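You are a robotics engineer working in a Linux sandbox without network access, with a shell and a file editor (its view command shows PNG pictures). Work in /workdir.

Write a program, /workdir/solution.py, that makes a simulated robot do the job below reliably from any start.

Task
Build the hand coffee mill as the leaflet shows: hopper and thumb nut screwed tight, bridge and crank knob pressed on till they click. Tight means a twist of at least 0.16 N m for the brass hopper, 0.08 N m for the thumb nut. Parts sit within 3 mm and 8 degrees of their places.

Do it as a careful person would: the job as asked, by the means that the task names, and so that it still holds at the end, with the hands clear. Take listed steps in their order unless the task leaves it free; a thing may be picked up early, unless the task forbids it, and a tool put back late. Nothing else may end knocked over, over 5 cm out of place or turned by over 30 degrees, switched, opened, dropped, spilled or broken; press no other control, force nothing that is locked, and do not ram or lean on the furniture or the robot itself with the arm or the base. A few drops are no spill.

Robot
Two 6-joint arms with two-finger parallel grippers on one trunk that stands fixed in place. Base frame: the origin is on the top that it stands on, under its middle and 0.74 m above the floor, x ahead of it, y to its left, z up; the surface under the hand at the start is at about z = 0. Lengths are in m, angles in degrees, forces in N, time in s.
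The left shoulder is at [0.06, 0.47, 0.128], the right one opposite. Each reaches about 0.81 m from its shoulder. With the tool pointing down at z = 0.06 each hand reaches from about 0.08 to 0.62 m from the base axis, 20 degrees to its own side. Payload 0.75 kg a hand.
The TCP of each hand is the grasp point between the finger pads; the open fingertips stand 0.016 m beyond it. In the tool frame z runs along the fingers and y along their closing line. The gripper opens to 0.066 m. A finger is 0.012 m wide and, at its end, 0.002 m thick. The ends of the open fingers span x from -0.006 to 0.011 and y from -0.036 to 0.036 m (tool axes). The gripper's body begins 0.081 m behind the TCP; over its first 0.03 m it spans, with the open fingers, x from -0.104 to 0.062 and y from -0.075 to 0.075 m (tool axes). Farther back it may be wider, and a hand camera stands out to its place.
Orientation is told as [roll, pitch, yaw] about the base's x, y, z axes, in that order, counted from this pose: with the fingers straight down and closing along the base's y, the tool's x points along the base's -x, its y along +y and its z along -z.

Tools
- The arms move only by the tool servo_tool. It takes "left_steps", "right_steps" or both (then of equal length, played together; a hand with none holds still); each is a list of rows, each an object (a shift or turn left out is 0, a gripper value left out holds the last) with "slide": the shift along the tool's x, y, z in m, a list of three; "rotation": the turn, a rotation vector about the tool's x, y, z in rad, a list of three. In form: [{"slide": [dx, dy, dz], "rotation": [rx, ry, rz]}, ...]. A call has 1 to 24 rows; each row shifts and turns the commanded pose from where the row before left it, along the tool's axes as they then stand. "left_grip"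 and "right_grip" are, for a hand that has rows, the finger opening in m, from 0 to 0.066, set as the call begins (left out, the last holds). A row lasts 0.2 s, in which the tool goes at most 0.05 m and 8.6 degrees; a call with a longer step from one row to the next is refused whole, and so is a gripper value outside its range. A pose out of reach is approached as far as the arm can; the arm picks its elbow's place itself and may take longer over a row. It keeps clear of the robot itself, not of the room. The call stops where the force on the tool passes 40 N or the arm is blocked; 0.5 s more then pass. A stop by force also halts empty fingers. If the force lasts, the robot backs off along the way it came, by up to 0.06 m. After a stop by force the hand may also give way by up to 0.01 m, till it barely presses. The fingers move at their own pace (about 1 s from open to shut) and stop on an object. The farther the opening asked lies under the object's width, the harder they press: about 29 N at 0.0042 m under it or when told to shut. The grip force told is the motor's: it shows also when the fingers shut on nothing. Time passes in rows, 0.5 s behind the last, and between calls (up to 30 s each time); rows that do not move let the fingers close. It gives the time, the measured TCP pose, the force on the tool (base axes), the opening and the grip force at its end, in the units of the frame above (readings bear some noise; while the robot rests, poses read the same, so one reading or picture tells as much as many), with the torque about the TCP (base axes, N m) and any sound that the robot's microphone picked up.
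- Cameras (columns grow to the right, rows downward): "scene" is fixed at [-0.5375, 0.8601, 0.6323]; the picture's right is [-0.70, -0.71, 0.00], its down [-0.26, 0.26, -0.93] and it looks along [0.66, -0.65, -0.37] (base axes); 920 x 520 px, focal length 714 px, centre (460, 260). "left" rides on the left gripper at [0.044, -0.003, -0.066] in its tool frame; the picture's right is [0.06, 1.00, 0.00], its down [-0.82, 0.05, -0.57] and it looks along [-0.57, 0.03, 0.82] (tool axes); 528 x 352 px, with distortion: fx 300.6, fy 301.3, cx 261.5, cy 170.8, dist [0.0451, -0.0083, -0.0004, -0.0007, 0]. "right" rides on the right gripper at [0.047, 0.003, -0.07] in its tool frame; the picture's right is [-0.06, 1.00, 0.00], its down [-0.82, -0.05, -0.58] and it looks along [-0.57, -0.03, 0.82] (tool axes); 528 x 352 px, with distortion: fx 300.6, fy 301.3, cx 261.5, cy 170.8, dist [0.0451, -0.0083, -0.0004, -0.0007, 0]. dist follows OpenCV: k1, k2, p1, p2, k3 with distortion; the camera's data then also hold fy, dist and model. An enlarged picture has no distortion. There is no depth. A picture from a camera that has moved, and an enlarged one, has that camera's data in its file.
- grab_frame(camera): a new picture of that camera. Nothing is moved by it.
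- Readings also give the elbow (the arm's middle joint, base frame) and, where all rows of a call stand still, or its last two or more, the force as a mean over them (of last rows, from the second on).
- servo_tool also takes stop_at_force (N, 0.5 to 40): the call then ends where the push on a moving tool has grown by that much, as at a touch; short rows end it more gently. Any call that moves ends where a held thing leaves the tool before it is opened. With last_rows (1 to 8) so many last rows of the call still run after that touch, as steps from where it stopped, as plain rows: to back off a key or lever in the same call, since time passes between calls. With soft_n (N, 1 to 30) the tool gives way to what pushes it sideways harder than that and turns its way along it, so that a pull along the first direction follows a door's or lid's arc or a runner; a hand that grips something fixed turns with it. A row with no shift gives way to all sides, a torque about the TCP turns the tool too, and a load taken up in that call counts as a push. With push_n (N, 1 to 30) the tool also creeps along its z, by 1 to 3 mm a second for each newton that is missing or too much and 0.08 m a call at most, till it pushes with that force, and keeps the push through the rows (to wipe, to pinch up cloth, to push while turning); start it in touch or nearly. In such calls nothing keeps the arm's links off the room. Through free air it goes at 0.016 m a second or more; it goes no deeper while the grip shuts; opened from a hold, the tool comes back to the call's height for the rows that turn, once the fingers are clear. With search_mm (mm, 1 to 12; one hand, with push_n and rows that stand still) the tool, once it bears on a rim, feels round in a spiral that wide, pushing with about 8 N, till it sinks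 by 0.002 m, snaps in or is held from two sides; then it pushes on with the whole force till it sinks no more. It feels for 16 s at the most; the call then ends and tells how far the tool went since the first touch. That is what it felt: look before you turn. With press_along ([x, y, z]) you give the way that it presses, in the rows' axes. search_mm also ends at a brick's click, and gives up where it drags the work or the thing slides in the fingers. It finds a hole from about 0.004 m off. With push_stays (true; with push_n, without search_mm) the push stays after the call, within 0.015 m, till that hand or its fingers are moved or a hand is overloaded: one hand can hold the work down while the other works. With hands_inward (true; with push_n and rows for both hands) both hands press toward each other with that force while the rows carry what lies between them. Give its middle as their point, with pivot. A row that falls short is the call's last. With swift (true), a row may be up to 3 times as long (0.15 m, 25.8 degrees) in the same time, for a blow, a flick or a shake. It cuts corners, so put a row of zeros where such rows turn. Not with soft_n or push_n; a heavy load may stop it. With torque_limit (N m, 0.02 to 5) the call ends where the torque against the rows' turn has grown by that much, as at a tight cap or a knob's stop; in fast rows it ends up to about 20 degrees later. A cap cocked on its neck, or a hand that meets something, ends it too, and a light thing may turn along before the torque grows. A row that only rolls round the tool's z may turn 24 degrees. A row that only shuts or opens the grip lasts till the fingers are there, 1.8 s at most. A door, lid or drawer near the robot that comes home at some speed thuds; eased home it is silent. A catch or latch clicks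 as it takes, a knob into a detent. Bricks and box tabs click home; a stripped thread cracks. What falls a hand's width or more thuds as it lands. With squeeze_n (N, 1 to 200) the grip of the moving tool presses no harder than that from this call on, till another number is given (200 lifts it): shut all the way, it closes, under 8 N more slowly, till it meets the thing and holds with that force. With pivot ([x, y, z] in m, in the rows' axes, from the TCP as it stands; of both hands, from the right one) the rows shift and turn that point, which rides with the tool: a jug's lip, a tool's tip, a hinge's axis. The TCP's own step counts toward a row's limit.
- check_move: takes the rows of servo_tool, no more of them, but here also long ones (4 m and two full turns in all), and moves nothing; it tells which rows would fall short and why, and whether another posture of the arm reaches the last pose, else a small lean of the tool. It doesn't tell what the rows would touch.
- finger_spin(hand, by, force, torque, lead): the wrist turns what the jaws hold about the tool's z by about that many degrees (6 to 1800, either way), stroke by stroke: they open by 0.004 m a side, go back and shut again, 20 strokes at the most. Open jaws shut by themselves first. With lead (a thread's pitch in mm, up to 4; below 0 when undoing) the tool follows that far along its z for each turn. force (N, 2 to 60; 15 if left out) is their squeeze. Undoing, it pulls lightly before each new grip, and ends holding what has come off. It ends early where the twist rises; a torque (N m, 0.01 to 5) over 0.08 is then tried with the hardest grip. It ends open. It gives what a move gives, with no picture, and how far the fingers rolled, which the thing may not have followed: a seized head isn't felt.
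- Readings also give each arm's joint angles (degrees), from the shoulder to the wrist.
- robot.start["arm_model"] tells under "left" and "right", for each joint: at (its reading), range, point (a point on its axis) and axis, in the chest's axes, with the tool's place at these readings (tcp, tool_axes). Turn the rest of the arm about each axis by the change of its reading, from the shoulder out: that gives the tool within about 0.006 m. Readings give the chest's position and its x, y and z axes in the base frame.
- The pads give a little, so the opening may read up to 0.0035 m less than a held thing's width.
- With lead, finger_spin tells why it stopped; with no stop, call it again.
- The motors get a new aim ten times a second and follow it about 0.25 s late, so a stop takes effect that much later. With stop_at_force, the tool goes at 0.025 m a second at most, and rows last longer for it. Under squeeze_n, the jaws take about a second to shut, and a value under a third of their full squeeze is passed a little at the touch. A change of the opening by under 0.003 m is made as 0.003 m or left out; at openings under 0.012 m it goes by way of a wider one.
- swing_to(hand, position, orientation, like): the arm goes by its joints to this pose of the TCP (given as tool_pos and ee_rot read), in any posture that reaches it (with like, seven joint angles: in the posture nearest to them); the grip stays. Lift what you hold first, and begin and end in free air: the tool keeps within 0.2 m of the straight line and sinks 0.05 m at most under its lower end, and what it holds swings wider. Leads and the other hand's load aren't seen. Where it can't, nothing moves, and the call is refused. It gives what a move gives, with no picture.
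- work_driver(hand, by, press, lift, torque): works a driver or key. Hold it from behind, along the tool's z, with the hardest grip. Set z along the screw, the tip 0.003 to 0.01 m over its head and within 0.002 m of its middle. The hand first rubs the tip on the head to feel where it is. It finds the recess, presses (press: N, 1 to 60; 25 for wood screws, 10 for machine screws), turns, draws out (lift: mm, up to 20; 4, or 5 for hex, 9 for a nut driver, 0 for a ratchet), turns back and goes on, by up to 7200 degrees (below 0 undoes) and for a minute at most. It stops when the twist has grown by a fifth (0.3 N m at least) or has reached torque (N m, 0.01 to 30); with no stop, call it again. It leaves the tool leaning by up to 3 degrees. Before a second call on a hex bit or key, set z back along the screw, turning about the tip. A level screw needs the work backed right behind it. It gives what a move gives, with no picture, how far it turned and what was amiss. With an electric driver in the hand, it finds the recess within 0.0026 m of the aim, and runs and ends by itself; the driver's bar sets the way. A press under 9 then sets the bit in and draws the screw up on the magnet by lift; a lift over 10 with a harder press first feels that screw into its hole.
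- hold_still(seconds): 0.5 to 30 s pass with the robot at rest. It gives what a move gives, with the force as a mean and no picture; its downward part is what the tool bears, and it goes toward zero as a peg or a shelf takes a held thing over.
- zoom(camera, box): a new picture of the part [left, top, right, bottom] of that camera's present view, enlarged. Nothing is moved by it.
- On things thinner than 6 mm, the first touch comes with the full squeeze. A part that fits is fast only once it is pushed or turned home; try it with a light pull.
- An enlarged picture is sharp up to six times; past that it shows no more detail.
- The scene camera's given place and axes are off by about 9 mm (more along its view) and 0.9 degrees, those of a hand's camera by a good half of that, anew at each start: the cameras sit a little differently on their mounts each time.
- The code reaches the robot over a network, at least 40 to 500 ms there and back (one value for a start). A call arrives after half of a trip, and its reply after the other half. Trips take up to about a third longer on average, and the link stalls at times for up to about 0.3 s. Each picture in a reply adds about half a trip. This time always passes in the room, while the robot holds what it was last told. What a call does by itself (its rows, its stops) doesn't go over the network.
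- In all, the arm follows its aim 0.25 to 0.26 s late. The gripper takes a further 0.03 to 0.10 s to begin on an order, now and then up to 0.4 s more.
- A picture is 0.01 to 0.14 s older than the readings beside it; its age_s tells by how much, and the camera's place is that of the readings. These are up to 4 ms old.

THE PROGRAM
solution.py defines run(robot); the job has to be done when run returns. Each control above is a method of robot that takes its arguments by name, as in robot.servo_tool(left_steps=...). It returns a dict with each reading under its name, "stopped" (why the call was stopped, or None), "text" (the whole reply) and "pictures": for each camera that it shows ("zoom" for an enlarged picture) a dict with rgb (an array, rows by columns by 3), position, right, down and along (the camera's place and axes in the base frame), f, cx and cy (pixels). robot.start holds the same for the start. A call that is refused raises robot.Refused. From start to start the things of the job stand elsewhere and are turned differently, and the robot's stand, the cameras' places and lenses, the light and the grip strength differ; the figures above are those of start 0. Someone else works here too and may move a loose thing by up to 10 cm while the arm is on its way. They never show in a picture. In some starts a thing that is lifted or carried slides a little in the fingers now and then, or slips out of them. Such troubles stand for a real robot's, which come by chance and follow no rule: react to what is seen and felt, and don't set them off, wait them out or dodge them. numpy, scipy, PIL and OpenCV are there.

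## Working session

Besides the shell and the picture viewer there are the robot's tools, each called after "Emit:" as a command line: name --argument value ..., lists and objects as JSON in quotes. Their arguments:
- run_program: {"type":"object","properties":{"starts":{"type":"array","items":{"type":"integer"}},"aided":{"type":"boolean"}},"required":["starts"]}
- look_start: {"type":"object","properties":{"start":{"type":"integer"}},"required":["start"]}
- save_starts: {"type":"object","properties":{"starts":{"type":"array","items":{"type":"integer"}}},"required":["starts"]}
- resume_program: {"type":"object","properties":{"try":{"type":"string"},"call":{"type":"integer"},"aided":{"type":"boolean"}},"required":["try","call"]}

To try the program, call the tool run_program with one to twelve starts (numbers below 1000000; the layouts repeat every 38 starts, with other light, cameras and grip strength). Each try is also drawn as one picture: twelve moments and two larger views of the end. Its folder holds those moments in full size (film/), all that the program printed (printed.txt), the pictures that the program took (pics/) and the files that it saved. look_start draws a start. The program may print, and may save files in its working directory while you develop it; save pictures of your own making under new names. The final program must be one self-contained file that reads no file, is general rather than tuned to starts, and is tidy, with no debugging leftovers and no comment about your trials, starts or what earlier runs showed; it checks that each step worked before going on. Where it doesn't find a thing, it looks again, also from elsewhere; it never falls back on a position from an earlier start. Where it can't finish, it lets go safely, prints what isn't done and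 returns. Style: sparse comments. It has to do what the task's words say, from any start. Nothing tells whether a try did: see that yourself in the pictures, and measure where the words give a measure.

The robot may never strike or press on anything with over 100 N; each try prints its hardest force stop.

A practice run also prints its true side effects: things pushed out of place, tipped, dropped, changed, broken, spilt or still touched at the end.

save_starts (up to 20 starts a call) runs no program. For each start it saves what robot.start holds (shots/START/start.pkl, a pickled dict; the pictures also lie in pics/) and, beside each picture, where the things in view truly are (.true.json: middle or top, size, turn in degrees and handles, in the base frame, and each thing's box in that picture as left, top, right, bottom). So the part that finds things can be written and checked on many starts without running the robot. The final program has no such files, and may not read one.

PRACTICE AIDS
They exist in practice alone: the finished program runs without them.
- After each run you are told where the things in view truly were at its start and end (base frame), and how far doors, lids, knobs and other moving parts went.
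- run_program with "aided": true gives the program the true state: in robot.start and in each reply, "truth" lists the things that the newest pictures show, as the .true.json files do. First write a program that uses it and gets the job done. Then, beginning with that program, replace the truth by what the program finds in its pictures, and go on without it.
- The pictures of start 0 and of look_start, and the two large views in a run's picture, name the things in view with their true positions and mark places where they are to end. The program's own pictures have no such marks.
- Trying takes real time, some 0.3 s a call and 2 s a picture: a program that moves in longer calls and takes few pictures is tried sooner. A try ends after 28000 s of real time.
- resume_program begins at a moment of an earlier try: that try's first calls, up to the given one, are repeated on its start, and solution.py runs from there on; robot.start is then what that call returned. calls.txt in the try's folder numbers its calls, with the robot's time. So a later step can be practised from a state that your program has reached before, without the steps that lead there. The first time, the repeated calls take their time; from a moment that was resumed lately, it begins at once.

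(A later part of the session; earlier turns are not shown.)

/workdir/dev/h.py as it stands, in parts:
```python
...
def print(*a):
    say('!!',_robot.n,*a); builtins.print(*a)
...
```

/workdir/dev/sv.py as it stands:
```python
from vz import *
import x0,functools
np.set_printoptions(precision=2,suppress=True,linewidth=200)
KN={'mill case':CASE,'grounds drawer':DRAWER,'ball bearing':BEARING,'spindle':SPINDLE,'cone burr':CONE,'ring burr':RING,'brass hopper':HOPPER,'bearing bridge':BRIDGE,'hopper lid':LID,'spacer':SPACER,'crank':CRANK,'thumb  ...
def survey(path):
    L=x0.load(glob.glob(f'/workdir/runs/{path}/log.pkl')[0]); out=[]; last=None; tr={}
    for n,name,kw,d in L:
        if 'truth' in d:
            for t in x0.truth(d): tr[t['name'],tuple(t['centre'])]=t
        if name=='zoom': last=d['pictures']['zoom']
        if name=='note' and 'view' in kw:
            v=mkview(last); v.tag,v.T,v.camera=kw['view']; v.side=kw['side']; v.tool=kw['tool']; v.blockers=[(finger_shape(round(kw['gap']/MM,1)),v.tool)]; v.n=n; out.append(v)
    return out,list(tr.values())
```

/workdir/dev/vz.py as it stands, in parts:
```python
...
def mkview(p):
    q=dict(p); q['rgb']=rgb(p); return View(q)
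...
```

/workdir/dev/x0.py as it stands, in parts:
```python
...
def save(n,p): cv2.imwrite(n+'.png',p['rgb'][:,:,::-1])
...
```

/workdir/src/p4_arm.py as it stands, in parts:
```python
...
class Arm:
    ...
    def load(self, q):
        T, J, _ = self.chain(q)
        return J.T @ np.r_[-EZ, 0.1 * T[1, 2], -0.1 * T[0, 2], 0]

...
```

View /tmp/a.png

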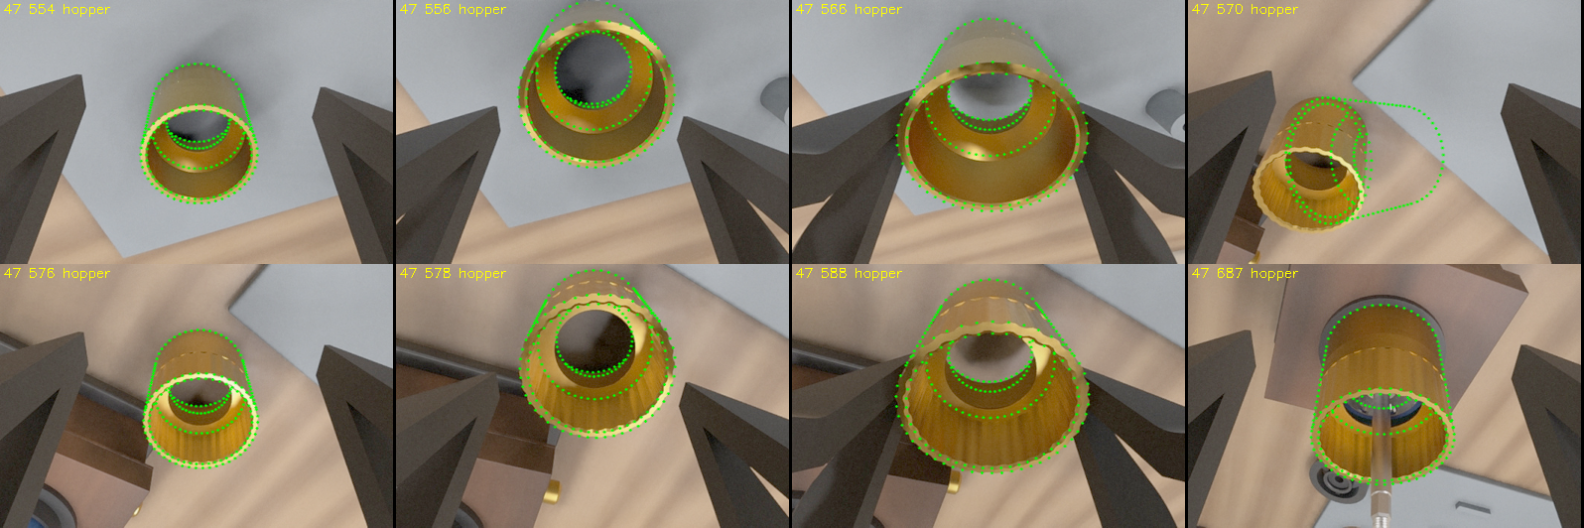

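```bash
cd /workdir; cat src/p6a*.py src/p7*.py
```

```text
# ---------------------------------------------------------------- finding things on the table

FLAT = stiffness((0.02, 0.02, 1.5 * MM), (0.5 * DEG, 0.5 * DEG, 10 * DEG))
FREE = stiffness(0.01, 10 * DEG)
WIDE = (10, 8, 6, 4, 3, 2, 1.5, 1.2)
ROLLS = (0, 25, -25, 50, 90, -90, 180)


def unhidden(view, points, blockers=()):
    seen = view.inside(view.pixels(points)) & (view.local(points)[:, 2] > 0.01)
    for shape, where in [*view.blockers, *blockers]:
        back = inv(where)
        seen[seen] = ~shape.hides(apply(back, points[seen]), apply(back, view.eye))
    return seen


def tones(view, points):
    u, v = np.clip(view.pixels(points).round().astype(int), 0, view.size - 1).T
    return view.tone[v, u]


def brightness(view, points):
    return np.log(tones(view, points) - 20).mean(1)


def painted(view, points, paint):
    return np.log(tones(view, points)) @ paint[:3] > paint[3]


def like_turn(T, near):
    """Of the case's four like turns, the one nearest to another pose."""
    off = heading(T[:3, 0]) - heading(near[:3, 0])
    return T @ pose(turn=EZ * (wrap(off, np.pi / 2) - off))


def find_case(view, around, reach):
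    found, steps = [], np.arange(-reach, reach + 0.01, 0.06)
    for x, y, yaw in product(steps, steps, np.arange(0, 90, 15) * DEG):
        T = pose(around * (1, 1, 0) + (x, y, 0), EZ * yaw)
        if view.inside(view.pixels(apply(T, CASE.middle))):
            found += slide_search(view, PLAIN_CASE, T, 0.04 * view.f / norm(T[:3, 3] - view.eye), keep=1, same_height=True, finest=3.0)
    found.sort(key=lambda item: -item[0])
    fits = [refine([view], PLAIN_CASE, T, stiffness(0.03, 10 * DEG), (), (10, 8) + WIDE) for _, T in found[:6]]
    return max(fits, key=lambda fit: fit.score * min(fit.count, 150), default=Fit(np.eye(4), 0, 0, None))


def match_case(view, T):
    """The case near this pose, however it may have been turned."""
    fits = [match(view, PLAIN_CASE, T, FREE, 0.03, depths=(0.93, 1, 1.07))]
    fits += [refine([view], PLAIN_CASE, fits[0].T @ pose(turn=EZ * yaw * DEG), FREE, (), WIDE) for yaw in range(-40, 41, 8)]
    return max(fits, key=lambda fit: fit.score * min(fit.count, 150))


def opening_marks(view, T):
    """How much the front of a case that stands so looks like the drawer's opening; nothing if it is not in view."""
    eye = apply(inv(T), view.eye)
    way = unit(eye - (0, -0.052, 0.03))
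    faces = [np.array(list(product(xs, [-52], range(20, 42, 3)))) * MM for xs in ((-45, -40, -35, 35, 40, 45), range(-22, 23, 4))]
    pillars, gap = (apply(T, p[unhidden(view, apply(T, p)) & ~PLAIN_CASE.hides(p, eye)]) for p in faces)
    _, pixels, normals, _, _ = outline(view, JAMBS, T, [(PLAIN_CASE, T)])
    if way[1] > -0.4 or abs(way[0]) > 0.75 or min(len(pillars), len(gap), len(pixels)) < 9:
        return []
    miss, clear = nearest_edges(view, pixels, normals, 1.5)
    darker = np.median(brightness(view, pillars)) - np.median(brightness(view, gap))
    return [darker + 0.5 * np.mean(clear * np.exp(-0.5 * (miss / 1.3) ** 2))]


def find_front(sights, T):
    """By what angle the case's pose must be turned for its front to be the side with the opening."""
    def marks(turn):
        turned = T @ pose(turn=EZ * turn)
        seen = [mark for view, fit in sights for mark in opening_marks(view, like_turn(fit.T, turned))]
        say('  face', round(turn / DEG), np.array(seen))  #D
        return np.median(seen) if seen else 0.48 - 0.02 * turned[0, 1]
    return max(np.arange(4) * np.pi / 2, key=marks)


def find_patch(views, rim, inward, xs, ys):
    """Where a flat outline is greyer inside than the wood round it: the contrast and the pose."""
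    grid = np.dstack(np.meshgrid(*[np.arange(-150, 150) * 5 * MM] * 2, [0], indexing='ij')).reshape(-1, 3)
    total, count = np.zeros(len(grid)), np.zeros(len(grid))
    for view in views:
        seen = unhidden(view, grid)
        tone = tones(view, grid[seen])
        total[seen] += np.log(tone[:, 2] / tone[:, 0])
        count[seen] += 1
    grey = np.where(count > 0, total / np.maximum(count, 1), np.nan).reshape(300, 300)
    middles = np.array(list(product(np.arange(*xs, 4 * MM), np.arange(*ys, 4 * MM))))
    found = []
    for yaw in np.arange(-24, 25, 2) * DEG:
        turn = rot(EZ * yaw)[:2, :2].T
        a, b = (np.round((middles[:, None] + (rim + k * inward) @ turn) / (5 * MM)).astype(int) + 150 for k in (6 * MM, -6 * MM))
        contrast = np.nan_to_num(np.clip(grey[a[..., 0], a[..., 1]] - grey[b[..., 0], b[..., 1]], -0.25, 0.25)).mean(1)
        found.append((contrast.max(), pose((*middles[contrast.argmax()], 0), EZ * yaw)))
    return max(found, key=lambda item: item[0])


def find_board(views, kind, side):
    shape = kind.shape
    inward = np.cross(EZ, shape.tangents)[::2, :2]
    contrast, T = find_patch(views, shape.points[::2, :2], inward, (0.24, 0.48), sorted((0.17 * side, 0.4 * side)))
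    return Thing(kind, refine(views, shape, T, FLAT, (), WIDE).T) if contrast > 0.08 else None


def find_leaflet(views, beyond):
    foot = np.c_[np.zeros(40), np.linspace(-0.2, 0.2, 40)]
    contrast, T = find_patch(views, foot, EX[:2], (beyond, 0.62), (-0.28, -0.279))
    return Thing(LEAFLET, T @ LEAFLET_SLOPE) if contrast > 0.05 else None


def spots(view):
    """Places on the table round which edges run in more than one direction."""
    cos2, sin2 = (a[SLIDE + 2:-SLIDE - 2, SLIDE + 2:-SLIDE - 2] for a in view.grain(2))
    size = np.hypot(cos2, sin2)
    cos2, sin2, size = (cv2.GaussianBlur(a * size ** 6, (0, 0), 6) for a in (cos2, sin2, size))
    busy = size - np.hypot(cos2, sin2)
    rows, cols = np.nonzero((busy >= cv2.dilate(busy, np.ones((21, 21)))) & (busy > 0.025))
    return view.at_height(2 * np.c_[cols, rows] + 0.5, 0.012)


def stances(kind, rolls):
    """The ways a part may stand, lean or lie, with its middle over the origin."""
    for roll in rolls:
        if kind.round and roll < 0:
            continue
        step = 360 if kind.round and roll % 180 == 0 else 30 if kind.size < 0.095 else 8
        for yaw in range(0, 360, step):
            turn = rot(EZ * yaw * DEG) @ rot(EX * roll * DEG)
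            yield pose((0, 0, 0.006 - ((kind.shape.corners - kind.middle) @ turn[2]).min()), turn) @ pose(-kind.middle)


def likeness(view, kind, T):
    """Whether the part's colour shows inside its outline, times the share of it that is in view."""
    points = apply(T, kind.shape.points[::3])
    middle = points.mean(0)
    share = painted(view, np.vstack([middle + (points - middle) * k for k in (0.92, 0.72)]), kind.paint).mean()
    return unhidden(view, points).mean() * min(0.55 + 2.5 * share, 1)


def evidence(view, shape, T, blockers=()):
    """How well clear edges bear out the outline on all its sides, and above all its weighty edges."""
    _, pixels, normals, weights, _ = outline(view, shape, T, blockers)
    if len(pixels) < 12:
        return 0.0
    miss, clear = nearest_edges(view, pixels, normals, 1.5)
    hits = clear ** 3 * np.exp(-0.5 * (miss / 1.3) ** 2)
    x, y = (pixels - pixels.mean(0)).T
    sides = np.where(weights > 1, -1, ((np.arctan2(y, x) + np.pi) / (np.pi / 4)).astype(int))
    shares = [np.average(hits[sides == side], weights=weights[sides == side]) for side in set(sides)]
    return float(np.exp(np.average(np.log(np.add(shares, 0.03)), weights=[3 if side < 0 else 1 for side in set(sides)])))


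def rating_of(view, kind, T, blockers):
    return evidence(view, kind.shape, T, blockers) * likeness(view, kind, T)


def hole_down(view, T):
    """The nut's pose with its hole at the foot, and whether an end of it is in view."""
    way = unit(apply(inv(T), view.eye) - NUT.middle)[2]
    ring = np.array([level(a) for a in np.arange(24) * np.pi / 12])
    inner, outer = (brightness(view, apply(T, np.vstack([ring * r * MM for r in radii]) + EZ * NUT.height * (way > 0)))
                    for radii in ((1, 2, 3), (6.5, 8, 9.5)))
    darker = np.percentile(outer, 30) - np.percentile(inner, 15)
    say('  nut end', round(way, 2), round(darker, 2))  #D
    if abs(way) > 0.35 and (darker > 0.3) == (way > 0):
        T = T @ pose(EZ * NUT.height, EX * np.pi)
    return T, abs(way) > 0.35


def knob_in_front(view, T):
    """The drawer's pose with its knob at the end that shows brass, and whether one does."""
    knob = np.array(list(product((-4, 0, 4), (-61, -59, -57), (17, 20, 23)))) * MM
    ends = [T, T @ pose(turn=EZ * np.pi)]
    shares = [np.mean(painted(view, apply(end, knob), BRASS) & unhidden(view, apply(end, knob))) for end in ends]
    say('  knob ends', np.array(shares))  #D
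    return ends[int(shares[1] > shares[0])], abs(shares[1] - shares[0]) > 0.3


def right_way_round(views, kind, T):
    """Settles which end is which, where the outline does not tell; also whether that could be done."""
    test = {NUT: hole_down, DRAWER: knob_in_front}.get(kind)
    for view in views if test else ():
        T, sure = test(view, T)
        if sure:
            return T, True
    return T, not test


def tidied(kind, T):
    """The same pose, with a tilt too small to measure left out and a round part's y axis level."""
    if kind in (BEARING, SPACER) and T[2, 2] < 0:
        T = T @ pose(EZ * kind.height, EX * np.pi)
    tilt, middle = tilt_of(T), apply(T, kind.middle)
    if tilt * kind.size < 3 * MM:
        turn = rot(EZ * heading(T[:3, 0]))
    else:
        turn = rot(EZ * heading(T[:3, 2])) @ rot(EY * tilt) if kind.round else T[:3, :3]
    return pose(middle, turn) @ pose(-kind.middle)


def best_fits(kind, searches, rolls, blockers, keep=8):
    """The likeliest poses of a part round the given (view, place, reach), each with its rating."""
    found = []
    for view, place, reach in searches:
        pixels = reach * view.f / norm(place - view.eye)
        found += [(score, view, there) for T in stances(kind, rolls)
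                  for score, there in slide_search(view, kind.shape, shifted(T, place), pixels, keep=1, same_height=True)]
    found = sorted(found, key=lambda item: -item[0])[:40 * keep]
    found.sort(key=lambda item: -item[0] * likeness(item[1], kind, item[2]))
    rated, tried = [], []
    for _, view, T in found:
        middle = apply(T, kind.middle)
        if len(tried) < keep * min(len(searches), 3) and sum(norm(middle - other) < 0.03 for other in tried) < keep:
            tried.append(middle)
            T = refine([view], kind.shape, T, FREE, blockers, WIDE).T
            rated.append((rating_of(view, kind, T, blockers), T))
    return sorted(rated, key=lambda item: -item[0])


def guesses(view, kind, place, reach, blockers):
    """A few unlike poses that a close picture allows: the best one is also tried in every other stance."""
    rated, unlike, starts = best_fits(kind, [(view, place, reach)], ROLLS, blockers), [], []
    rating, best = rated[0] if rated else (0, None)
    if kind is CRANK and rating > 0.3:
        bar = pose((0.0375, 0, 0.0035))
        starts = [best @ bar @ pose(turn=EZ * end) @ pose(turn=EX * roll) @ inv(bar)
                  for end, roll in product((0, np.pi), np.arange(0, 360, 15) * DEG)]
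    elif kind.round and 0.2 < rating < 0.75:
        pixel = view.pixels(apply(best, kind.middle))
        starts = [shifted(T, view.at_height(pixel, apply(T, kind.middle)[2] + z) * (1, 1, 0) + EZ * z)
                  for T in stances(kind, ROLLS) for z in place[2] + np.array([-0.005, 0.003])]
    for start in starts:
        T = refine([view], kind.shape, start, FREE, blockers, WIDE[0 if kind.round else 2:]).T
        rated.append((rating_of(view, kind, T, blockers), T))
    for rating, T in sorted(rated, key=lambda item: -item[0]):
        if all(norm(T[:3, 2] - other[:3, 2]) > 0.15 or norm(gap_to(T, other)[:3]) > 5 * MM for _, other in unlike):
            unlike.append((rating, T))
    return unlike[:10 if kind is CRANK else 4]


def agreed(views, kind, T, eye, blockers):
    """The mean rating and the pose, near one that was seen from the eye, that suits several pictures."""
    ray = unit(apply(T, kind.middle) - eye)
    fits = [refine(views, kind.shape, shifted(T, ray * depth * MM), FREE, blockers, WIDE) for depth in (-7, 0, 7)]
    T = max(fits, key=lambda fit: fit.score).T
    own = [refine([view], kind.shape, T, stiffness(0.3 * MM, 0.3 * DEG), blockers, WIDE[4:]).T for view in views]
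    return float(np.mean([rating_of(view, kind, there, blockers) for view, there in zip(views, own)])), T


def find_part(views, kind, rolls, space):
    """Searches the busy spots that no other thing explains."""
    reach, searches = min(0.45 * kind.size, 0.045) + 0.008, []
    for view in views:
        places, done = spots(view), []
        for place in places[unhidden(view, places)]:
            sight = place + np.arange(0, 0.4, 0.015)[:, None] * (view.eye - place)
            if space.distances(sight).min() > 4 * MM and all(norm(place - other) > 0.5 * reach for other in done):
                done.append(place)
                searches.append((view, place * (1, 1, 0), reach))
    return best_fits(kind, searches, rolls, ())


# ---------------------------------------------------------------- the bench and what is on it

TILES = [(0.07, 0.3), (0.07, 0.18), (0.2, 0.15), (0.2, 0.27), (0.2, 0.39), (0.33, 0.39), (0.33, 0.27), (0.33, 0.15),
         (0.46, 0.15), (0.46, 0.27), (0.46, 0.39)]
OUTER_TILES = [(0.1, 0.08), (0.2, 0.08), (0.33, 0.03), (0.46, 0.03), (0.58, 0.03), (0.58, 0.15), (0.58, 0.27), (0.58, 0.39),
               (0.46, 0.51), (0.33, 0.51), (-0.06, 0.15), (-0.06, 0.27)]
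LEFT_PARTS = (DRAWER, HOPPER, RING, BEARING, BEARING, CONE, SPINDLE)
RIGHT_PARTS = (LID, BRIDGE, CRANK, NUT, KNOB, SPACER)


class Bench:
    """Knows where things are, and moves the arms among them. Built parts are posed relative to the case."""
    vain_searches = 0

    def __init__(self, robot):
        self.arms = self.left, self.right = [Arm(robot, side) for side in ('left', 'right')]
        self.calibration = Calibration(self.arms)
        self.case, self.holder, self.built, self.loose, self.fixed, self.boards = None, None, [], [], [], []
        self.room = [box((0, -1.095, 0), (2, 0.5, 2)), box((0, 0, 0), (0.06, 0.06, 1), 0.06)]
        for arm in self.arms:
            foot = arm.shoulder * (1, 1, 0)
            self.room += [box(foot, (0.105, 0.105, 0.022), 0.04), box(foot, (0.07, 0.07, 0.16), 0.07)]
        self.unseen = {self.left: [box((0.3, 0.35, 0), (0.7, 0.35, 0.145))],
                       self.right: [box((0.3, -0.35, 0), (0.7, 0.35, 0.145)), box((0.82, 0, 0), (0.3, 0.7, 0.28))]}

    def other(self, arm):
        return self.right if arm is self.left else self.left

    def mill(self):
        return [self.case] + [Thing(part.kind, self.case.T @ part.T) for part in self.built] if self.case else []

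    def things(self, without=()):
        return [thing for thing in self.loose + self.fixed + ([] if self.case in without else self.mill()) if thing not in without]

    def shapes(self, without=()):
        return [(thing.kind.shape, thing.T) for thing in self.things(without) if thing.kind is not LEAFLET]

    def clutter(self, without=()):
        """All that stands on the table or the boards."""
        return self.room + [solid for thing in self.things(without) for solid in thing.solids] + [
            solid for board in self.boards for solid in board.solids[1:]]

    def space(self, arm, without=()):
        other = self.other(arm)
        balls = [ball for ball in arm_balls(other, other.q) if ball[3] > 0.03] + [np.r_[apply(other.tool(), -0.04 * EZ), 0.05]]
        return Space(self.clutter(without) + [board.solids[0] for board in self.boards] + sum(self.unseen.values(), [])
                     + [box((0, 0, -0.5), (2, 2, 0.5))] + [box(ball[:3], [ball[3]] * 3, ball[3]) for ball in balls])

    def off_boards(self, points):
        """How far points on the table lie outside the boards; below 0 inside."""
        sides = [(abs(apply(inv(board.T), points)[..., :2]) - (0.14, 0.13)).max(-1) for board in self.boards]
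        return np.min(sides + [np.ones(np.shape(points)[:-1])], 0)

    def way_to(self, arm, goal, grip=None):
        paths = (route(arm, self.space(arm), goal, grip, margin) for margin in (0.02, 0.012, 0.006) if goal is not None)
        return next(filter(None, paths), None)

    def go(self, arm, goal, grip=None):
        path = self.way_to(arm, goal, grip)
        if not path:
            raise NoWay('the %s arm has no free way' % arm.side)
        arm.parked = False
        arm.play(path, grip)

    def park(self, arm):
        if not arm.parked:
            self.go(arm, arm.solve(pose((0.33, 0.39 * arm.sign, 0.26), hand_turn(-0.3 * arm.sign))), None if arm.held else OPEN)
            arm.parked = True

    def make_way(self, arm):
        if not self.other(arm).busy:
            self.park(self.other(arm))

    def visit(self, arm, target, distance, turn=0, lean=0):
        """Brings the camera to a free place from which it sees the target, as near as may be to the one asked for."""
        self.make_way(arm)
        space, facing = self.space(arm), heading(target - arm.shoulder) + turn * DEG * arm.sign
        options = product((0, 20, -20, 45, -45, 90, -90), (0, 10, -10, 20, -20, 32), (0, 0.03, 0.06, 0.1))
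        for aside, more, farther in sorted(options, key=lambda o: abs(o[0]) / 2 + abs(o[1]) + 400 * o[2]):
            q = arm.solve(arm.pose_to_see(target, facing + aside * DEG, (lean + more) * DEG, distance + farther))
            if arm.room(q) > 3 * DEG:
                balls = arm_balls(arm, q, None if arm.held else OPEN, arm.held)
                if space.clearance(balls) > 0.018 and (balls[:, 2] - balls[:, 3]).min() > 0.082:
                    return self.go(arm, q, None if arm.held else OPEN)
        raise NoWay('the %s arm has no place to look from' % arm.side)

    def learn_fingers(self, arm):
        for gap in (0.02, OPEN):
            arm.grip(gap)
            view = arm.snap([110, 20, 418, 225])
            fingers, view.blockers = view.blockers[0][0].bare(), []
            fit = match(view, fingers, view.tool, stiffness(6 * MM, 0.5 * DEG), 0.016, depths=(0.86, 0.93, 1, 1.07, 1.15))
            say('fingers', arm.side, fit.score, gap_to(view.tool, fit.T) / U)  #D
            self.calibration.add_tips(view, fit)

    def seek_case(self, arm):
        around = self.case.middle if self.case else np.array([0.36, 0, 0.045])
        for turn, distance in ((0, 0.34), (45, 0.34), (-45, 0.4)):
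            self.visit(arm, around, distance, turn)
            view = arm.look()
            fit = find_case(view, around, 0.15)
            note('case', view, fit)  #D
            if fit.score > 0.42 and tilt_of(fit.T) < 15 * DEG:
                self.calibration.new_stand(like_turn(fit.T, self.case.T) if self.case else fit.T)
                self.calibration.add(view, fit)
                self.case = Thing(CASE, self.calibration.case)
                return view, fit
        raise Trouble('the case is not to be seen')

    def sight_case(self, arm, turn=0, lean=0, distance=0.25):
        self.visit(arm, self.case.middle, distance, turn, lean)
        view = arm.look(self.case.middle, 0.2)
        fit = match_case(view, self.case.T)
        note('case', view, fit, self.case.T)  #D
        if fit.score < 0.52:
            return self.seek_case(arm)
        self.calibration.add(view, fit)
        self.case.T = self.calibration.case
        return view, fit

    def face_front(self, sights):
        self.case.T = self.case.T @ pose(turn=EZ * find_front(sights, self.case.T))
        self.calibration.stands[-1][2] = heading(self.case.T[:3, 0])

    def calibrate(self):
        sights = []
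        for arm in self.arms:
            self.learn_fingers(arm)
        for arm in self.arms:
            sights.append(self.seek_case(arm))
            for turn, lean, distance in ((0, 15, 0.28), (55, 10, 0.27), (-50, 5, 0.27), (90, 20, 0.28), (0, -15, 0.25)):
                sights.append(self.sight_case(arm, turn, lean, distance))
        self.face_front(sights + [self.sight_case(self.left)])

    def tile(self, arm, x, y):
        target = np.array([x, y * arm.sign, 0.02])
        self.visit(arm, target, 0.31, 0, np.interp(norm((target - arm.shoulder)[:2]), (0.15, 0.5), (-38, -10)))
        return arm.snap((112, 71, 412, 271))

    def survey(self):
        """Maps both halves of the table. A part that is missed here is searched for when it is needed."""
        for arm, kind, parts in ((self.left, BURR_BOARD, LEFT_PARTS), (self.right, CRANK_BOARD, RIGHT_PARTS)):
            if arm not in self.unseen:
                continue
            views = [self.tile(arm, *place) for place in TILES]
            board = find_board(views, kind, arm.sign)
            if board is None:
                raise Trouble('the %s is not to be seen' % kind.name)
            beside = Thing(HOLDER, board.T @ HOLDER_PLACE) if arm is self.left else find_leaflet(views, board.T[0, 3] + 0.12)
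            if beside is None:
                raise Trouble('the leaflet is not to be seen')
            say('board', board.T[:3, 3] / MM, heading(board.T[:3, 0]) / DEG, beside.T[:3, 3] / MM)  #D
            self.boards.append(board)
            self.fixed.append(beside)
            del self.unseen[arm]
            wanted = [part for part in parts if part is not SPINDLE]
            if arm is self.left:
                self.holder = beside
                self.loose.append(Thing(SPINDLE, beside.T))
            for part in parts:
                if part in wanted:
                    self.pick_out(arm, part, wanted, views)

    def pick_out(self, arm, kind, wanted, views):
        """Looks closely at the likeliest places of a part, and notes whichever wanted part is there."""
        tried = []
        for rolls, least in ((ROLLS[:1], 0.62), (ROLLS, 0.3)):
            for rating, T in find_part(views, kind, rolls, Space(self.clutter())):
                middle = apply(T, kind.middle)
                fresh = all(norm(middle - other) > 0.025 for other in tried) and Space(self.clutter()).distances(middle[None])[0] > 2 * MM
                if rating > least and fresh and len(tried) < 5:
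                    say('try', kind.name, rating, middle / MM)  #D
                    tried.append(middle)
                    thing = self.examine(arm, list(dict.fromkeys([kind] + wanted)), middle)
                    if thing:
                        self.loose.insert(0, thing)
                        wanted.remove(thing.kind)
                        if thing.kind is kind:
                            return thing
        return None

    def examine(self, arm, kinds, middle, known=None):
        """Looks at a place, from more sides unless a part plainly stands there, and gives the part, if any."""
        size, blockers, clutter = kinds[0].size, self.shapes([known]), Space(self.clutter([known]))
        reach, views, guessed = max(0.015, 0.25 * size), [], []
        place = np.r_[middle[:2], max(middle[2] - kinds[0].height / 2 - 0.012, 0) if known else 0]

        def weighed(rating, kind, T, eye):
            if len(views) > 1:
                rating, T = agreed(views, kind, T, eye, blockers)
            corners = apply(T, kind.shape.corners)
            sunk = max(0.009 * (self.off_boards(corners) < -3 * MM) - corners[:, 2])
            free = place[2] > 0 or clutter.distances(apply(T, kind.middle)[None])[0] > -3 * MM
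            return rating * free * np.interp(sunk, (0.005, 0.012), (1, 0.4)), kind, T

        for turn, lean, least in ((0, -5, 0.15), (55, 5, 0.3), (-55, 5, 0.38), (110, 0, 0.45)):
            try:
                self.visit(arm, middle, 0.16 + 0.5 * size, turn, lean)
            except NoWay:
                continue
            views.append(arm.look(middle, size + 2 * reach))
            guessed += [(rating, kind, T, views[-1].eye) for kind in kinds for rating, T in guesses(views[-1], kind, place, reach, blockers)]
            guessed = sorted(guessed, key=lambda guess: -guess[0])[:20]
            ranked = [weighed(*guess) for guess in guessed if guess[0] > 0.6 * guessed[0][0]]
            rating, kind, T = max(ranked, key=lambda item: item[0], default=(0, None, None))
            if rating < least:
                say('examined', kinds[0].name, rating)  #D
                return None
            note(kind.name, views[-1], Fit(T, rating, 0, None))  #D
            rival = max([other for other, _, there in ranked if abs(there[:3, 2] @ T[:3, 2]) < 0.94], default=0)
            T, sure = right_way_round(views, kind, T)
            plain = kind is not CRANK and tilt_of(tidied(kind, T)) < 3 * DEG
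            if sure and rating > max(0.62, rival + 0.06) and (plain or len(views) > 1):
                break
        if views: say('examined', kinds[0].name, rating, rival, len(views), kind.name, apply(T, kind.middle) / MM, tilt_of(T) / DEG)  #D
        return self.rested(Thing(kind, tidied(kind, T))) if views else None

    def rested(self, thing):
        """Sets a part's height so that it stands on the table or a board, where it nearly does."""
        corners = apply(thing.T, thing.kind.shape.corners)
        low = corners[corners[:, 2] < corners[:, 2].min() + 1.5 * MM].mean(0)
        outside, z = self.off_boards(low), corners[:, 2].min()
        ground = 0.009 * (outside < 0 if abs(outside) > 0.008 else z > 0.004)
        if abs(ground - z) < 0.008:
            thing.T = shifted(thing.T, EZ * (ground - z))
        return thing

    def arm_for(self, kind):
        return self.left if kind in LEFT_PARTS or kind is KNOB else self.right

    def locate(self, kind, known=None):
        """A fresh look at a loose part: where it was last, else all over the table, beginning near there."""
        arm = self.arm_for(kind)
        known = known or next((thing for thing in self.loose if thing.kind is kind), None)
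        last = known.middle if known else np.array([0.3, 0.25 if kind in LEFT_PARTS else -0.25, 0])
        if known:
            thing = self.examine(arm if last[1] * arm.sign > -0.08 else self.other(arm), [kind], last, known)
            self.loose.remove(known)
            if thing:
                self.loose.insert(0, thing)
                return thing
        places = [(arm, x, y) for arm in self.arms for x, y in TILES + OUTER_TILES if arm is self.left or x < 0.5 or y < 0.1]
        places.sort(key=lambda p: norm(last[:2] - (p[1], p[2] * p[0].sign)))
        for arm, x, y in places if self.vain_searches < 2 else ():
            with suppress(NoWay):
                thing = self.pick_out(arm, kind, [kind], [self.tile(arm, x, y)])
                if thing:
                    return thing
        self.vain_searches += 1
        raise Trouble('the %s is not to be found' % kind.name)
```

```bash
cd /workdir; cat src/p8*.py; cat dev/t11.py | head -40; cat dev/ck.py
```

```text
# ---------------------------------------------------------------- taking and putting down

PAD = np.array([3.5, 0, 13]) * MM
UPRIGHT = (0, 8, -8, 16, -16)
STEEP = UPRIGHT + (25, -25, 35, -35, 45, -45, 55, -55, 70, -70, 90, -90, 110, -110, 135, -135)
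FORWARD = (0, 8, 16, 25, 35, 45)
ALL_ROUND = np.arange(0, 360, 20) * DEG
ALIKE = np.r_[[0.02] * 3, [0.45] * 3]


def grip_pose(grip, way, lean):
    """The tool's pose on a part; the more it leans, the higher the pads sit, to keep the fingertips up."""
    x, y, _, tips, top, _ = grip
    height = min(tips + 3 * np.cos(lean) + 5.5 * abs(np.sin(lean)), top - 1.5)
    return pose(np.array([x, y, height]) * MM, hand_turn(way, lean)) @ pose(-PAD)


def strain(arm, *postures):
    """How awkward postures are; without end if one is out of reach or brings the hand against its own shoulder."""
    room = min(arm.room(q) for q in postures) / DEG
    if room <= 0:
        return np.inf
    hand = np.vstack([placed(arm.tool(q), hand_balls(60)) for q in postures])
    cramp = max(0.122 - (np.linalg.norm(hand[:, :3] - arm.shoulder, axis=1) - hand[:, 3]).min(), 0) / MM
    return abs(postures[0][5]) / DEG / 40 + abs(postures[0][3]) / DEG / 20 + max(13 - room, 0) ** 2 / 6 + (cramp if cramp < 25 else np.inf)


class Grip:
    def __init__(self, cost, over, opening, width, T):
        self.cost, self.over, self.opening, self.width, self.T = cost, over, opening, width, T


class Handler(Bench):
    def __init__(self, robot):
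        super().__init__(robot)
        self.purposes, self.tried = {}, []

    def plan_grip(self, arm, thing, leans, usable):
        """The best free grip on a part, or None. `usable` gives the cost of going on with it from the part's pose in the hand."""
        kind, space, itself = thing.kind, self.space(arm, [thing]), Space(thing.solids)
        best, later = Grip(np.inf, *[None] * 4), {}
        failed = [T for kind_tried, T in self.tried if kind_tried is kind]
        for lean, (rank, grip) in product(leans, enumerate(kind.grips)):
            for way in range(0, 360, 15) if grip[5] is None else [grip[5]]:
                G = grip_pose(grip, way * DEG, lean * DEG)
                cost = min(abs(lean), 45 + abs(lean) / 10) + 2 * rank + 20 * sum(norm(gap_to(thing.T @ G, T) / ALIKE) < 1 for T in failed)
                key = (lean, rank, 0 if kind.round else way)
                if cost + later.get(key, 0) >= best.cost or (thing.T @ G)[2, 2] > -0.5:
                    continue
                on = arm.solve(thing.T @ G)
                back = max(kind.height - grip[3] * MM, 0.008) + 0.012
                over = arm.solve(thing.T @ G @ pose(-back * EZ), on) if arm.room(on) > 0 else None
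                cost += strain(arm, on, over)
                if cost + later.get(key, 0) >= best.cost:
                    continue
                for spare, short in product((12, 7), (0, 2)):
                    opening = min((grip[2] + spare) * MM, OPEN)
                    balls = [arm_balls(arm, on + share * (over - on), opening) for share in (short * MM / back, 0.5, 1)]
                    if space.clearance(np.vstack(balls)) > 0.6 * MM and itself.clearance(balls[0][balls[0][:, 3] > 0.01]) > 2 * MM:
                        aside = space.clearance(np.vstack([balls[0] + np.r_[4 * MM * level(a), 0] for a in np.arange(4) * np.pi / 2]))
                        cost += 12 - spare + 4 * short + 3 * max(-aside / MM, 0)
                        if cost < best.cost and key not in later:
                            later[key] = usable(arm, inv(G))
                        if cost + later.get(key, 0) < best.cost:
                            best = Grip(cost + later[key], over, opening, grip[2] * MM, G @ pose(-short * MM * EZ))
                        break
        say('grip', kind.name, best.cost, best.over is not None and (np.arccos(-best.T[2, 2]) / DEG, best.opening, best.over / DEG))  #D
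        return best if best.over is not None else None

    def plan_put(self, arm, held, target, rise, ahead=0.0, turns=ALL_ROUND, without=()):
        """The cost and the best turn about the target's axis in which the arm can lower a part onto it."""
        space, options = self.space(arm, without), []
        for turn in turns:
            tool = target @ pose(turn=EZ * turn) @ inv(held)
            low = arm.solve(tool) if tool[2, 2] < -0.5 else None
            if arm.room(low) > 0:
                high = [arm.solve(shifted(tool, rise * EZ - out * tool[:3, 0] * (1, 1, 0)), low) for out in (0, ahead)]
                options.append((strain(arm, low, *high), turn, low, high[0]))
        for cost, turn, *postures in sorted(options, key=lambda option: option[0]):
            if cost < np.inf and min(space.clearance(arm_balls(arm, q)) for q in postures) > -MM:
                return cost, turn
        return np.inf, None

    def close_on(self, arm, thing, grip):
        """Shuts the fingers on a part after a last look. False if it isn't there, or isn't between them."""
        self.go(arm, grip.over, grip.opening)
        kind, loose_tilt = thing.kind, 0.5 if tilt_of(thing.T) < 0.1 * DEG else 4
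        view = arm.look(thing.middle, kind.size + 0.024)
        prior = stiffness((8 * MM, 8 * MM, 3 * MM), np.array([loose_tilt, loose_tilt, 4]) * DEG)
        fit = match(view, kind.shape, thing.T, prior, 0.01, self.shapes([thing]), depths=(1,))
        note(kind.name, view, fit, thing.T)  #D
        if fit.score < 0.38:
            return False
        goal = fit.T @ grip.T
        arm.settle(goal @ pose(EZ * (inv(goal) @ arm.tool())[2, 3]), 0.8 * MM, 3)
        arm.move(goal, 0.05)
        arm.settle(goal, 0.7 * MM, 3)
        say('at grip', (inv(goal) @ arm.tool())[:3, 3] / MM)  #D
        held, arm.width = inv(arm.tool()) @ fit.T, grip.width
        if arm.miss(goal) < 3 * MM:
            arm.grip(0)
            say('gap', arm.gap / MM)  #D
        if not -3.5 * MM < arm.gap - grip.width < 1.5 * MM:
            arm.grip(grip.opening)
            arm.move(goal @ pose(-0.03 * EZ), 0.05)
            return False
        arm.held = Thing(kind, shifted(held, -EY * (held @ grip.T)[1, 3]))
        return True

    def take(self, arm, thing, grip):
        self.tried.append((thing.kind, thing.T @ grip.T))
        if not self.close_on(arm, thing, grip):
            return False
        self.loose.remove(thing)
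        self.rise(arm, 0.04 if thing.kind is SPINDLE else 0.02)
        self.see_held(arm)
        self.tried.pop()
        return True

    def rise(self, arm, by):
        """Lifts the hand straight up; over the mill, till it is above the spindle."""
        tool = arm.tool()
        lowest = arm_balls(arm, arm.q, held=arm.held)[:, 2].min()
        if self.case and norm((tool[:3, 3] - self.case.middle)[:2]) < 0.045:
            by = max(by, (0.198 if any(part.kind is SPINDLE for part in self.built) else 0.1) - lowest)
        arm.move(shifted(tool, by * EZ), 0.06, learn=False)

    def see_held(self, arm):
        """Measures how the part sits in the fingers, where it may have slid or swung."""
        held = arm.held
        view = arm.look(apply(arm.tool(), held.middle), held.kind.size + 0.016)
        view.blockers.pop()
        axes = np.kron(np.eye(2), view.tool[:3, :3])
        prior = axes @ stiffness((4 * MM, 1 * MM, 4 * MM), (2 * DEG, 8 * DEG, 3 * DEG)) @ axes.T

        def fitted(swing, slide, trust):
            start = view.tool @ pose(PAD + EZ * slide * held.kind.height, EY * swing * DEG) @ pose(-PAD) @ held.T
            fit = match(view, held.kind.shape, start, prior, 0.008 if swing else 0.004, depths=(1,))
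            return trust * fit.score * min(fit.count, 60), fit

        options = [(0, 0, 1)] + [(0, slide, 0.88) for slide in (0.06, 0.12, 0.18)] + [
            (side * swing, 0, 0.92 - swing / 300) for swing in (12, 25, 45, 65, 85) for side in (1, -1)]
        fit = max((fitted(*option) for option in options), key=lambda item: item[0])[1]
        note(held.kind.name, view, fit, view.tool @ held.T, 'held')  #D
        before = held.T
        if fit.score > 0.33:
            held.T = inv(view.tool) @ fit.T
        if held.T is before or norm(gap_to(before, held.T)[3:]) > 30 * DEG:
            raise Trouble('the %s does not sit well in the fingers' % held.kind.name)

    def let_go(self, arm, more=0.009):
        arm.relax()
        arm.grip(arm.gap + more)
        arm.held = None

    def free_spots(self, arms, kind, without):
        """Flat, roomy places in easy reach of all these arms."""
        ys = np.arange(0.11, 0.4, 0.015) * arms[0].sign if arms[0] is arms[-1] else np.arange(-0.12, 0.121, 0.015)
        places = np.array([(x, y, 0.012) for x in np.arange(0.06, 0.5, 0.015) for y in ys])
        outside, reach = self.off_boards(places), np.max([np.hypot(*(places - arm.shoulder)[:, :2].T) for arm in arms], 0)
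        room = np.minimum(Space(self.clutter(without)).distances(places) - kind.size / 2, 0.07)
        worth = room - 0.3 * abs(reach - 0.36) - (abs(outside) < kind.size / 2 + 0.008)
        places[:, 2], chosen = 0.009 * (outside < 0), []
        for place in places[np.argsort(-worth)]:
            if len(chosen) < 4 and all(norm(place - other) > 0.06 for other in chosen):
                chosen.append(place)
        return chosen

    def plan_lay(self, arm, kind, held, without=(), quarters=(0, 1, -1), turn_sets=(ALL_ROUND,)):
        """Yields costs and poses of putting a part down, upright or a quarter turn from that."""
        for quarter in quarters:
            stance = pose(turn=unit(held[1, :3] * (1, 1, 0)) * quarter * np.pi / 2) @ pose(-kind.middle)
            foot = apply(stance, kind.shape.corners)[:, 2].min()
            drop = max(foot - placed(stance @ inv(held), hand_balls(30))[:, 2].min(), 0)
            stance[2, 3] += drop - foot
            places = [self.holder.T[:3, 3]] if kind is SPINDLE and not quarter else self.free_spots([arm, self.arm_for(kind)], kind, without)
            for place, turns in product(places if drop < 0.01 else (), turn_sets):
                cost, turn = self.plan_put(arm, held @ inv(stance), pose(place), 0.04, turns=turns, without=without)
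                if turn is not None:
                    yield cost + 80 * abs(quarter) + 5 * drop / MM, pose(place, EZ * turn) @ stance

    def plan_move(self, arm, thing, quarters=(0, 1, -1)):
        def usable(arm, held):
            return next(self.plan_lay(arm, thing.kind, held, [thing], quarters), [np.inf])[0]
        return self.plan_grip(arm, thing, STEEP, usable)

    def onward(self, thing):
        """The cost of the next grip on a part: to stand it up if it lies, else to build with it."""
        arm = self.arm_for(thing.kind)
        if tilt_of(thing.T) > 0.1:
            grip = self.plan_move(arm, thing, [0])
        else:
            grip = self.plan_grip(arm, thing, *self.purposes.get(thing.kind, (UPRIGHT, lambda arm, held: 0)))
        return grip.cost if grip else np.inf

    def places_for(self, arm, held):
        """Where to stand a held part; else where to lay it so that a new grip can stand it up; else just as it is held."""
        kind = held.kind
        for quarters in ([0], [1, -1]):
            turn_sets = [ALL_ROUND] if kind.round and not any(quarters) else ALL_ROUND[::2, None]
            options = islice(self.plan_lay(arm, kind, held.T, (), quarters, turn_sets), 18)
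            for _, T in sorted(options, key=lambda option: option[0] + self.onward(Thing(kind, option[1])))[:3]:
                yield T
        for place in self.free_spots([arm], kind, ()):
            tool = pose(place, hand_turn(heading(place - arm.shoulder)))
            lowest = min(apply(tool @ held.T, kind.shape.corners)[:, 2].min(), place[2] - TIP)
            yield shifted(tool @ held.T, EZ * (place[2] - lowest))

    def lay_down(self, arm):
        self.make_way(arm)
        held = arm.held
        for target in self.places_for(arm, held):
            over = arm.solve(shifted(target @ inv(held.T), 0.04 * EZ))
            if self.way_to(arm, over):
                break
        self.go(arm, over)
        arm.settle(shifted(target @ inv(held.T), 0.032 * EZ), MM, 3)
        arm.move(shifted(target @ inv(held.T), -1.5 * MM * EZ), 0.03, learn=False)
        self.let_go(arm)
        self.loose.insert(0, Thing(held.kind, target))
        arm.move(shifted(arm.tool() @ pose(-0.03 * EZ), 0.01 * EZ), 0.05, learn=False)

    def rearrange(self, thing):
        """Stands a part that lies badly at a free place; if it is hemmed in, a neighbour goes first."""
        near = sorted((other for other in self.loose if other.kind is not SPINDLE and other is not thing),
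                      key=lambda other: norm(other.middle - thing.middle) - other.kind.size / 2)
        for other in [thing] + [other for other in near[:2] if norm(other.middle - thing.middle) < 0.12]:
            for arm in sorted(self.arms, key=lambda arm: norm(other.middle - arm.shoulder)):
                if self.plan_move(arm, other):
                    self.make_way(arm)
                    other = other if other is thing else self.locate(other.kind, other)
                    grip = self.plan_move(arm, other)
                    if grip and self.take(arm, other, grip):
                        self.lay_down(arm)
                    return
        raise Trouble('the %s cannot be gripped where it lies' % thing.kind.name)

    def fetch(self, kind, usable, leans=UPRIGHT):
        arm, self.purposes[kind] = self.arm_for(kind), (leans, usable)
        if arm.held:
            self.lay_down(arm)
        for _ in range(8):
            thing = self.locate(kind)
            self.make_way(arm)
            grip = self.plan_grip(arm, thing, leans, usable)
            if grip is None:
                self.rearrange(thing)
            elif self.take(arm, thing, grip):
                return arm
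        raise Trouble('the %s could not be taken' % kind.name)

    def note_fall(self, thing):
        if thing.kind is not CASE:
            self.loose.insert(0, Thing(thing.kind, pose((thing.middle - thing.kind.middle) * (1, 1, 0))))

    def back_off(self, arm):
        """After trouble: frees the hand, and puts down what it holds."""
        arm.busy = False
        if arm.held and (arm.held.kind is CASE or arm.gap < max(arm.width - 4 * MM, MM)):
            arm.lose()
        if arm.dropped:
            self.note_fall(arm.dropped)
            arm.dropped = None
        if arm.parked:
            return
        if not arm.held:
            arm.grip(arm.gap + 0.012)
        if arm.tool()[2, 2] > -0.5:
            arm.move(arm.tool() @ pose(-0.045 * EZ), 0.05, learn=False)
        elif self.space(arm).clearance(arm_balls(arm, arm.q, held=arm.held)) < 0.012:
            self.rise(arm, 0.025)
        if arm.held:
            self.lay_down(arm)
from sv import *
import pickle,time
def views(run,ns):
    out={}; last=None
    for n,name,kw,d in x0.load(f'/workdir/runs/{run}/log.pkl'):
        if name=='zoom': last=d
        if name=='note' and n in ns:
            v=mkview(last['pictures']['zoom']); v.tag,v.T,v.camera=kw['view']; v.tool=kw['tool']; v.blockers=[(finger_shape(round(kw['gap']/MM,1)),v.tool)]; v.n=n; v.truth=x0.truth(last); out[n]=v
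    return out
if __name__=='__main__':
    V=views('042_start44',[738,740,761,763,769,771,778,780,787,793,795,802,804,908,910,917,919,926,928,934,936])
    pickle.dump(V,open('/tmp/nut44.pkl','wb')) if 0 else None
    for n,v in V.items():
        t=[t for t in v.truth if t['name']=='thumb nut'][0]; c=np.array(t['centre'])
        g=guesses(v,NUT,apply(v.T,NUT.middle)*(1,1,0),0.015,[])
        print(n,c,t['yaw'],t['tilt'],[(round(r,2),round(heading(T[:3,2])/DEG),round(tilt_of(T)/DEG),(apply(T,NUT.middle)/MM).round().tolist()) for r,T in g])
from sv import *
import pickle
U=np.r_[[MM]*3,[DEG]*3]
G=globals()
KINDS_BY={k.name:k for k in list(G.values()) if isinstance(k,Kind)}
def ck(run,step):
    class Up(pickle.Unpickler):
        def persistent_load(s,p): return KINDS_BY[p[1]] if p[0]=='kind' else None if p[0]=='robot' else G[p[1]]
    return Up(open(f'/workdir/runs/{run}/ck_{step}.pkl','rb')).load()[0]
def lastq(run,n,side):
    return [kw['q'] for k,name,kw,d in x0.load(f'/workdir/runs/{run}/log.pkl') if name=='note' and k<=n and kw.get('side')==side][-1]
```

```bash
cd /workdir; ls runs/050_start147/pics | grep -E "^0?(554|576|578|588)"; cd dev; python3 - <<'E'
from PIL import Image
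import glob
fs=[glob.glob('../runs/050_start147/pics/*%d*.png'%n)[0] for n in (554,576,578,588)]
ims=[Image.open(f) for f in fs]
print([i.size for i in ims])
W=Image.new('RGB',(1600,1066))
for k,i in enumerate(ims): W.paste(i.resize((800,533)),(k%2*800,k//2*533))
W.save('/tmp/a.png')
E
```

```text
578_zoom.json
578_zoom.pngTraceback (most recent call last):
  File "<stdin>", line 3, in <module>
IndexError: list index out of range
```

View /tmp/a.png

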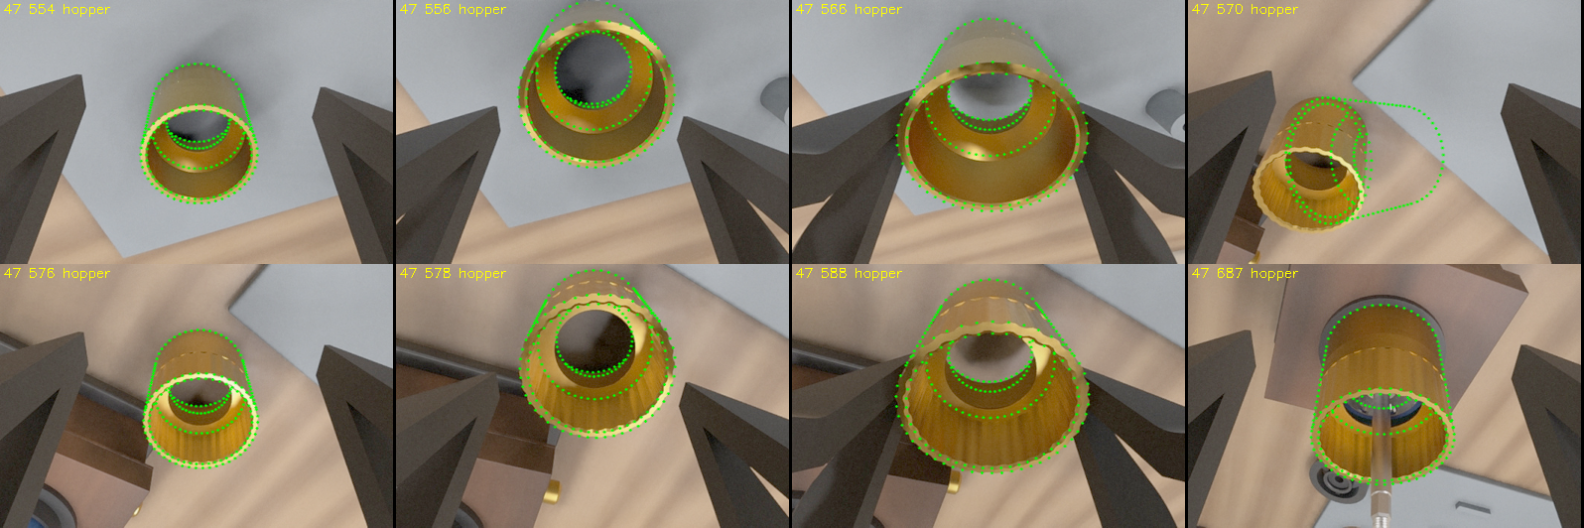

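```bash
cd /workdir/dev; cat > /tmp/r.py <<'E'
import sys
sys.path.insert(0,'/workdir/dev')
from t11 import *
from PIL import Image
run=sys.argv[1]; ns=[int(a) for a in sys.argv[2].split(',')]
ims=[];last=None
for n,name,kw,d in x0.load(f'/workdir/runs/{run}/log.pkl'):
    if name=='zoom' and n in ns:
        v=mkview(d['pictures']['zoom']); p=d['pictures']['zoom']
        print(n,type(p['rgb']))
        ims.append(Image.fromarray(np.asarray(p['rgb'] if not isinstance(p['rgb'],bytes) else cv2.imdecode(np.frombuffer(p['rgb'],np.uint8),1)).astype(np.uint8)))
W=Image.new('RGB',(1600,533*((len(ims)+1)//2)))
for k,i in enumerate(ims): W.paste(i.resize((800,533)),(k%2*800,k//2*533))
W.save('/tmp/a.png')
E
sed -n 1,40p sv.py; python3 /tmp/r.py 050_start147 554,576,578,588
```

```text
from vz import *
import x0,functools
np.set_printoptions(precision=2,suppress=True,linewidth=200)
KN={'mill case':CASE,'grounds drawer':DRAWER,'ball bearing':BEARING,'spindle':SPINDLE,'cone burr':CONE,'ring burr':RING,'brass hopper':HOPPER,'bearing bridge':BRIDGE,'hopper lid':LID,'spacer':SPACER,'crank':CRANK,'thumb nut':NUT,'crank knob':KNOB}
def survey(path):
    L=x0.load(glob.glob(f'/workdir/runs/{path}/log.pkl')[0]); out=[]; last=None; tr={}
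    for n,name,kw,d in L:
        if 'truth' in d:
            for t in x0.truth(d): tr[t['name'],tuple(t['centre'])]=t
        if name=='zoom': last=d['pictures']['zoom']
        if name=='note' and 'view' in kw:
            v=mkview(last); v.tag,v.T,v.camera=kw['view']; v.side=kw['side']; v.tool=kw['tool']; v.blockers=[(finger_shape(round(kw['gap']/MM,1)),v.tool)]; v.n=n; out.append(v)
    return out,list(tr.values())Traceback (most recent call last):
  File "/tmp/r.py", line 10, in <module>
    print(n,type(p['rgb']))
                 ~^^^^^^^
KeyError: 'rgb'
```

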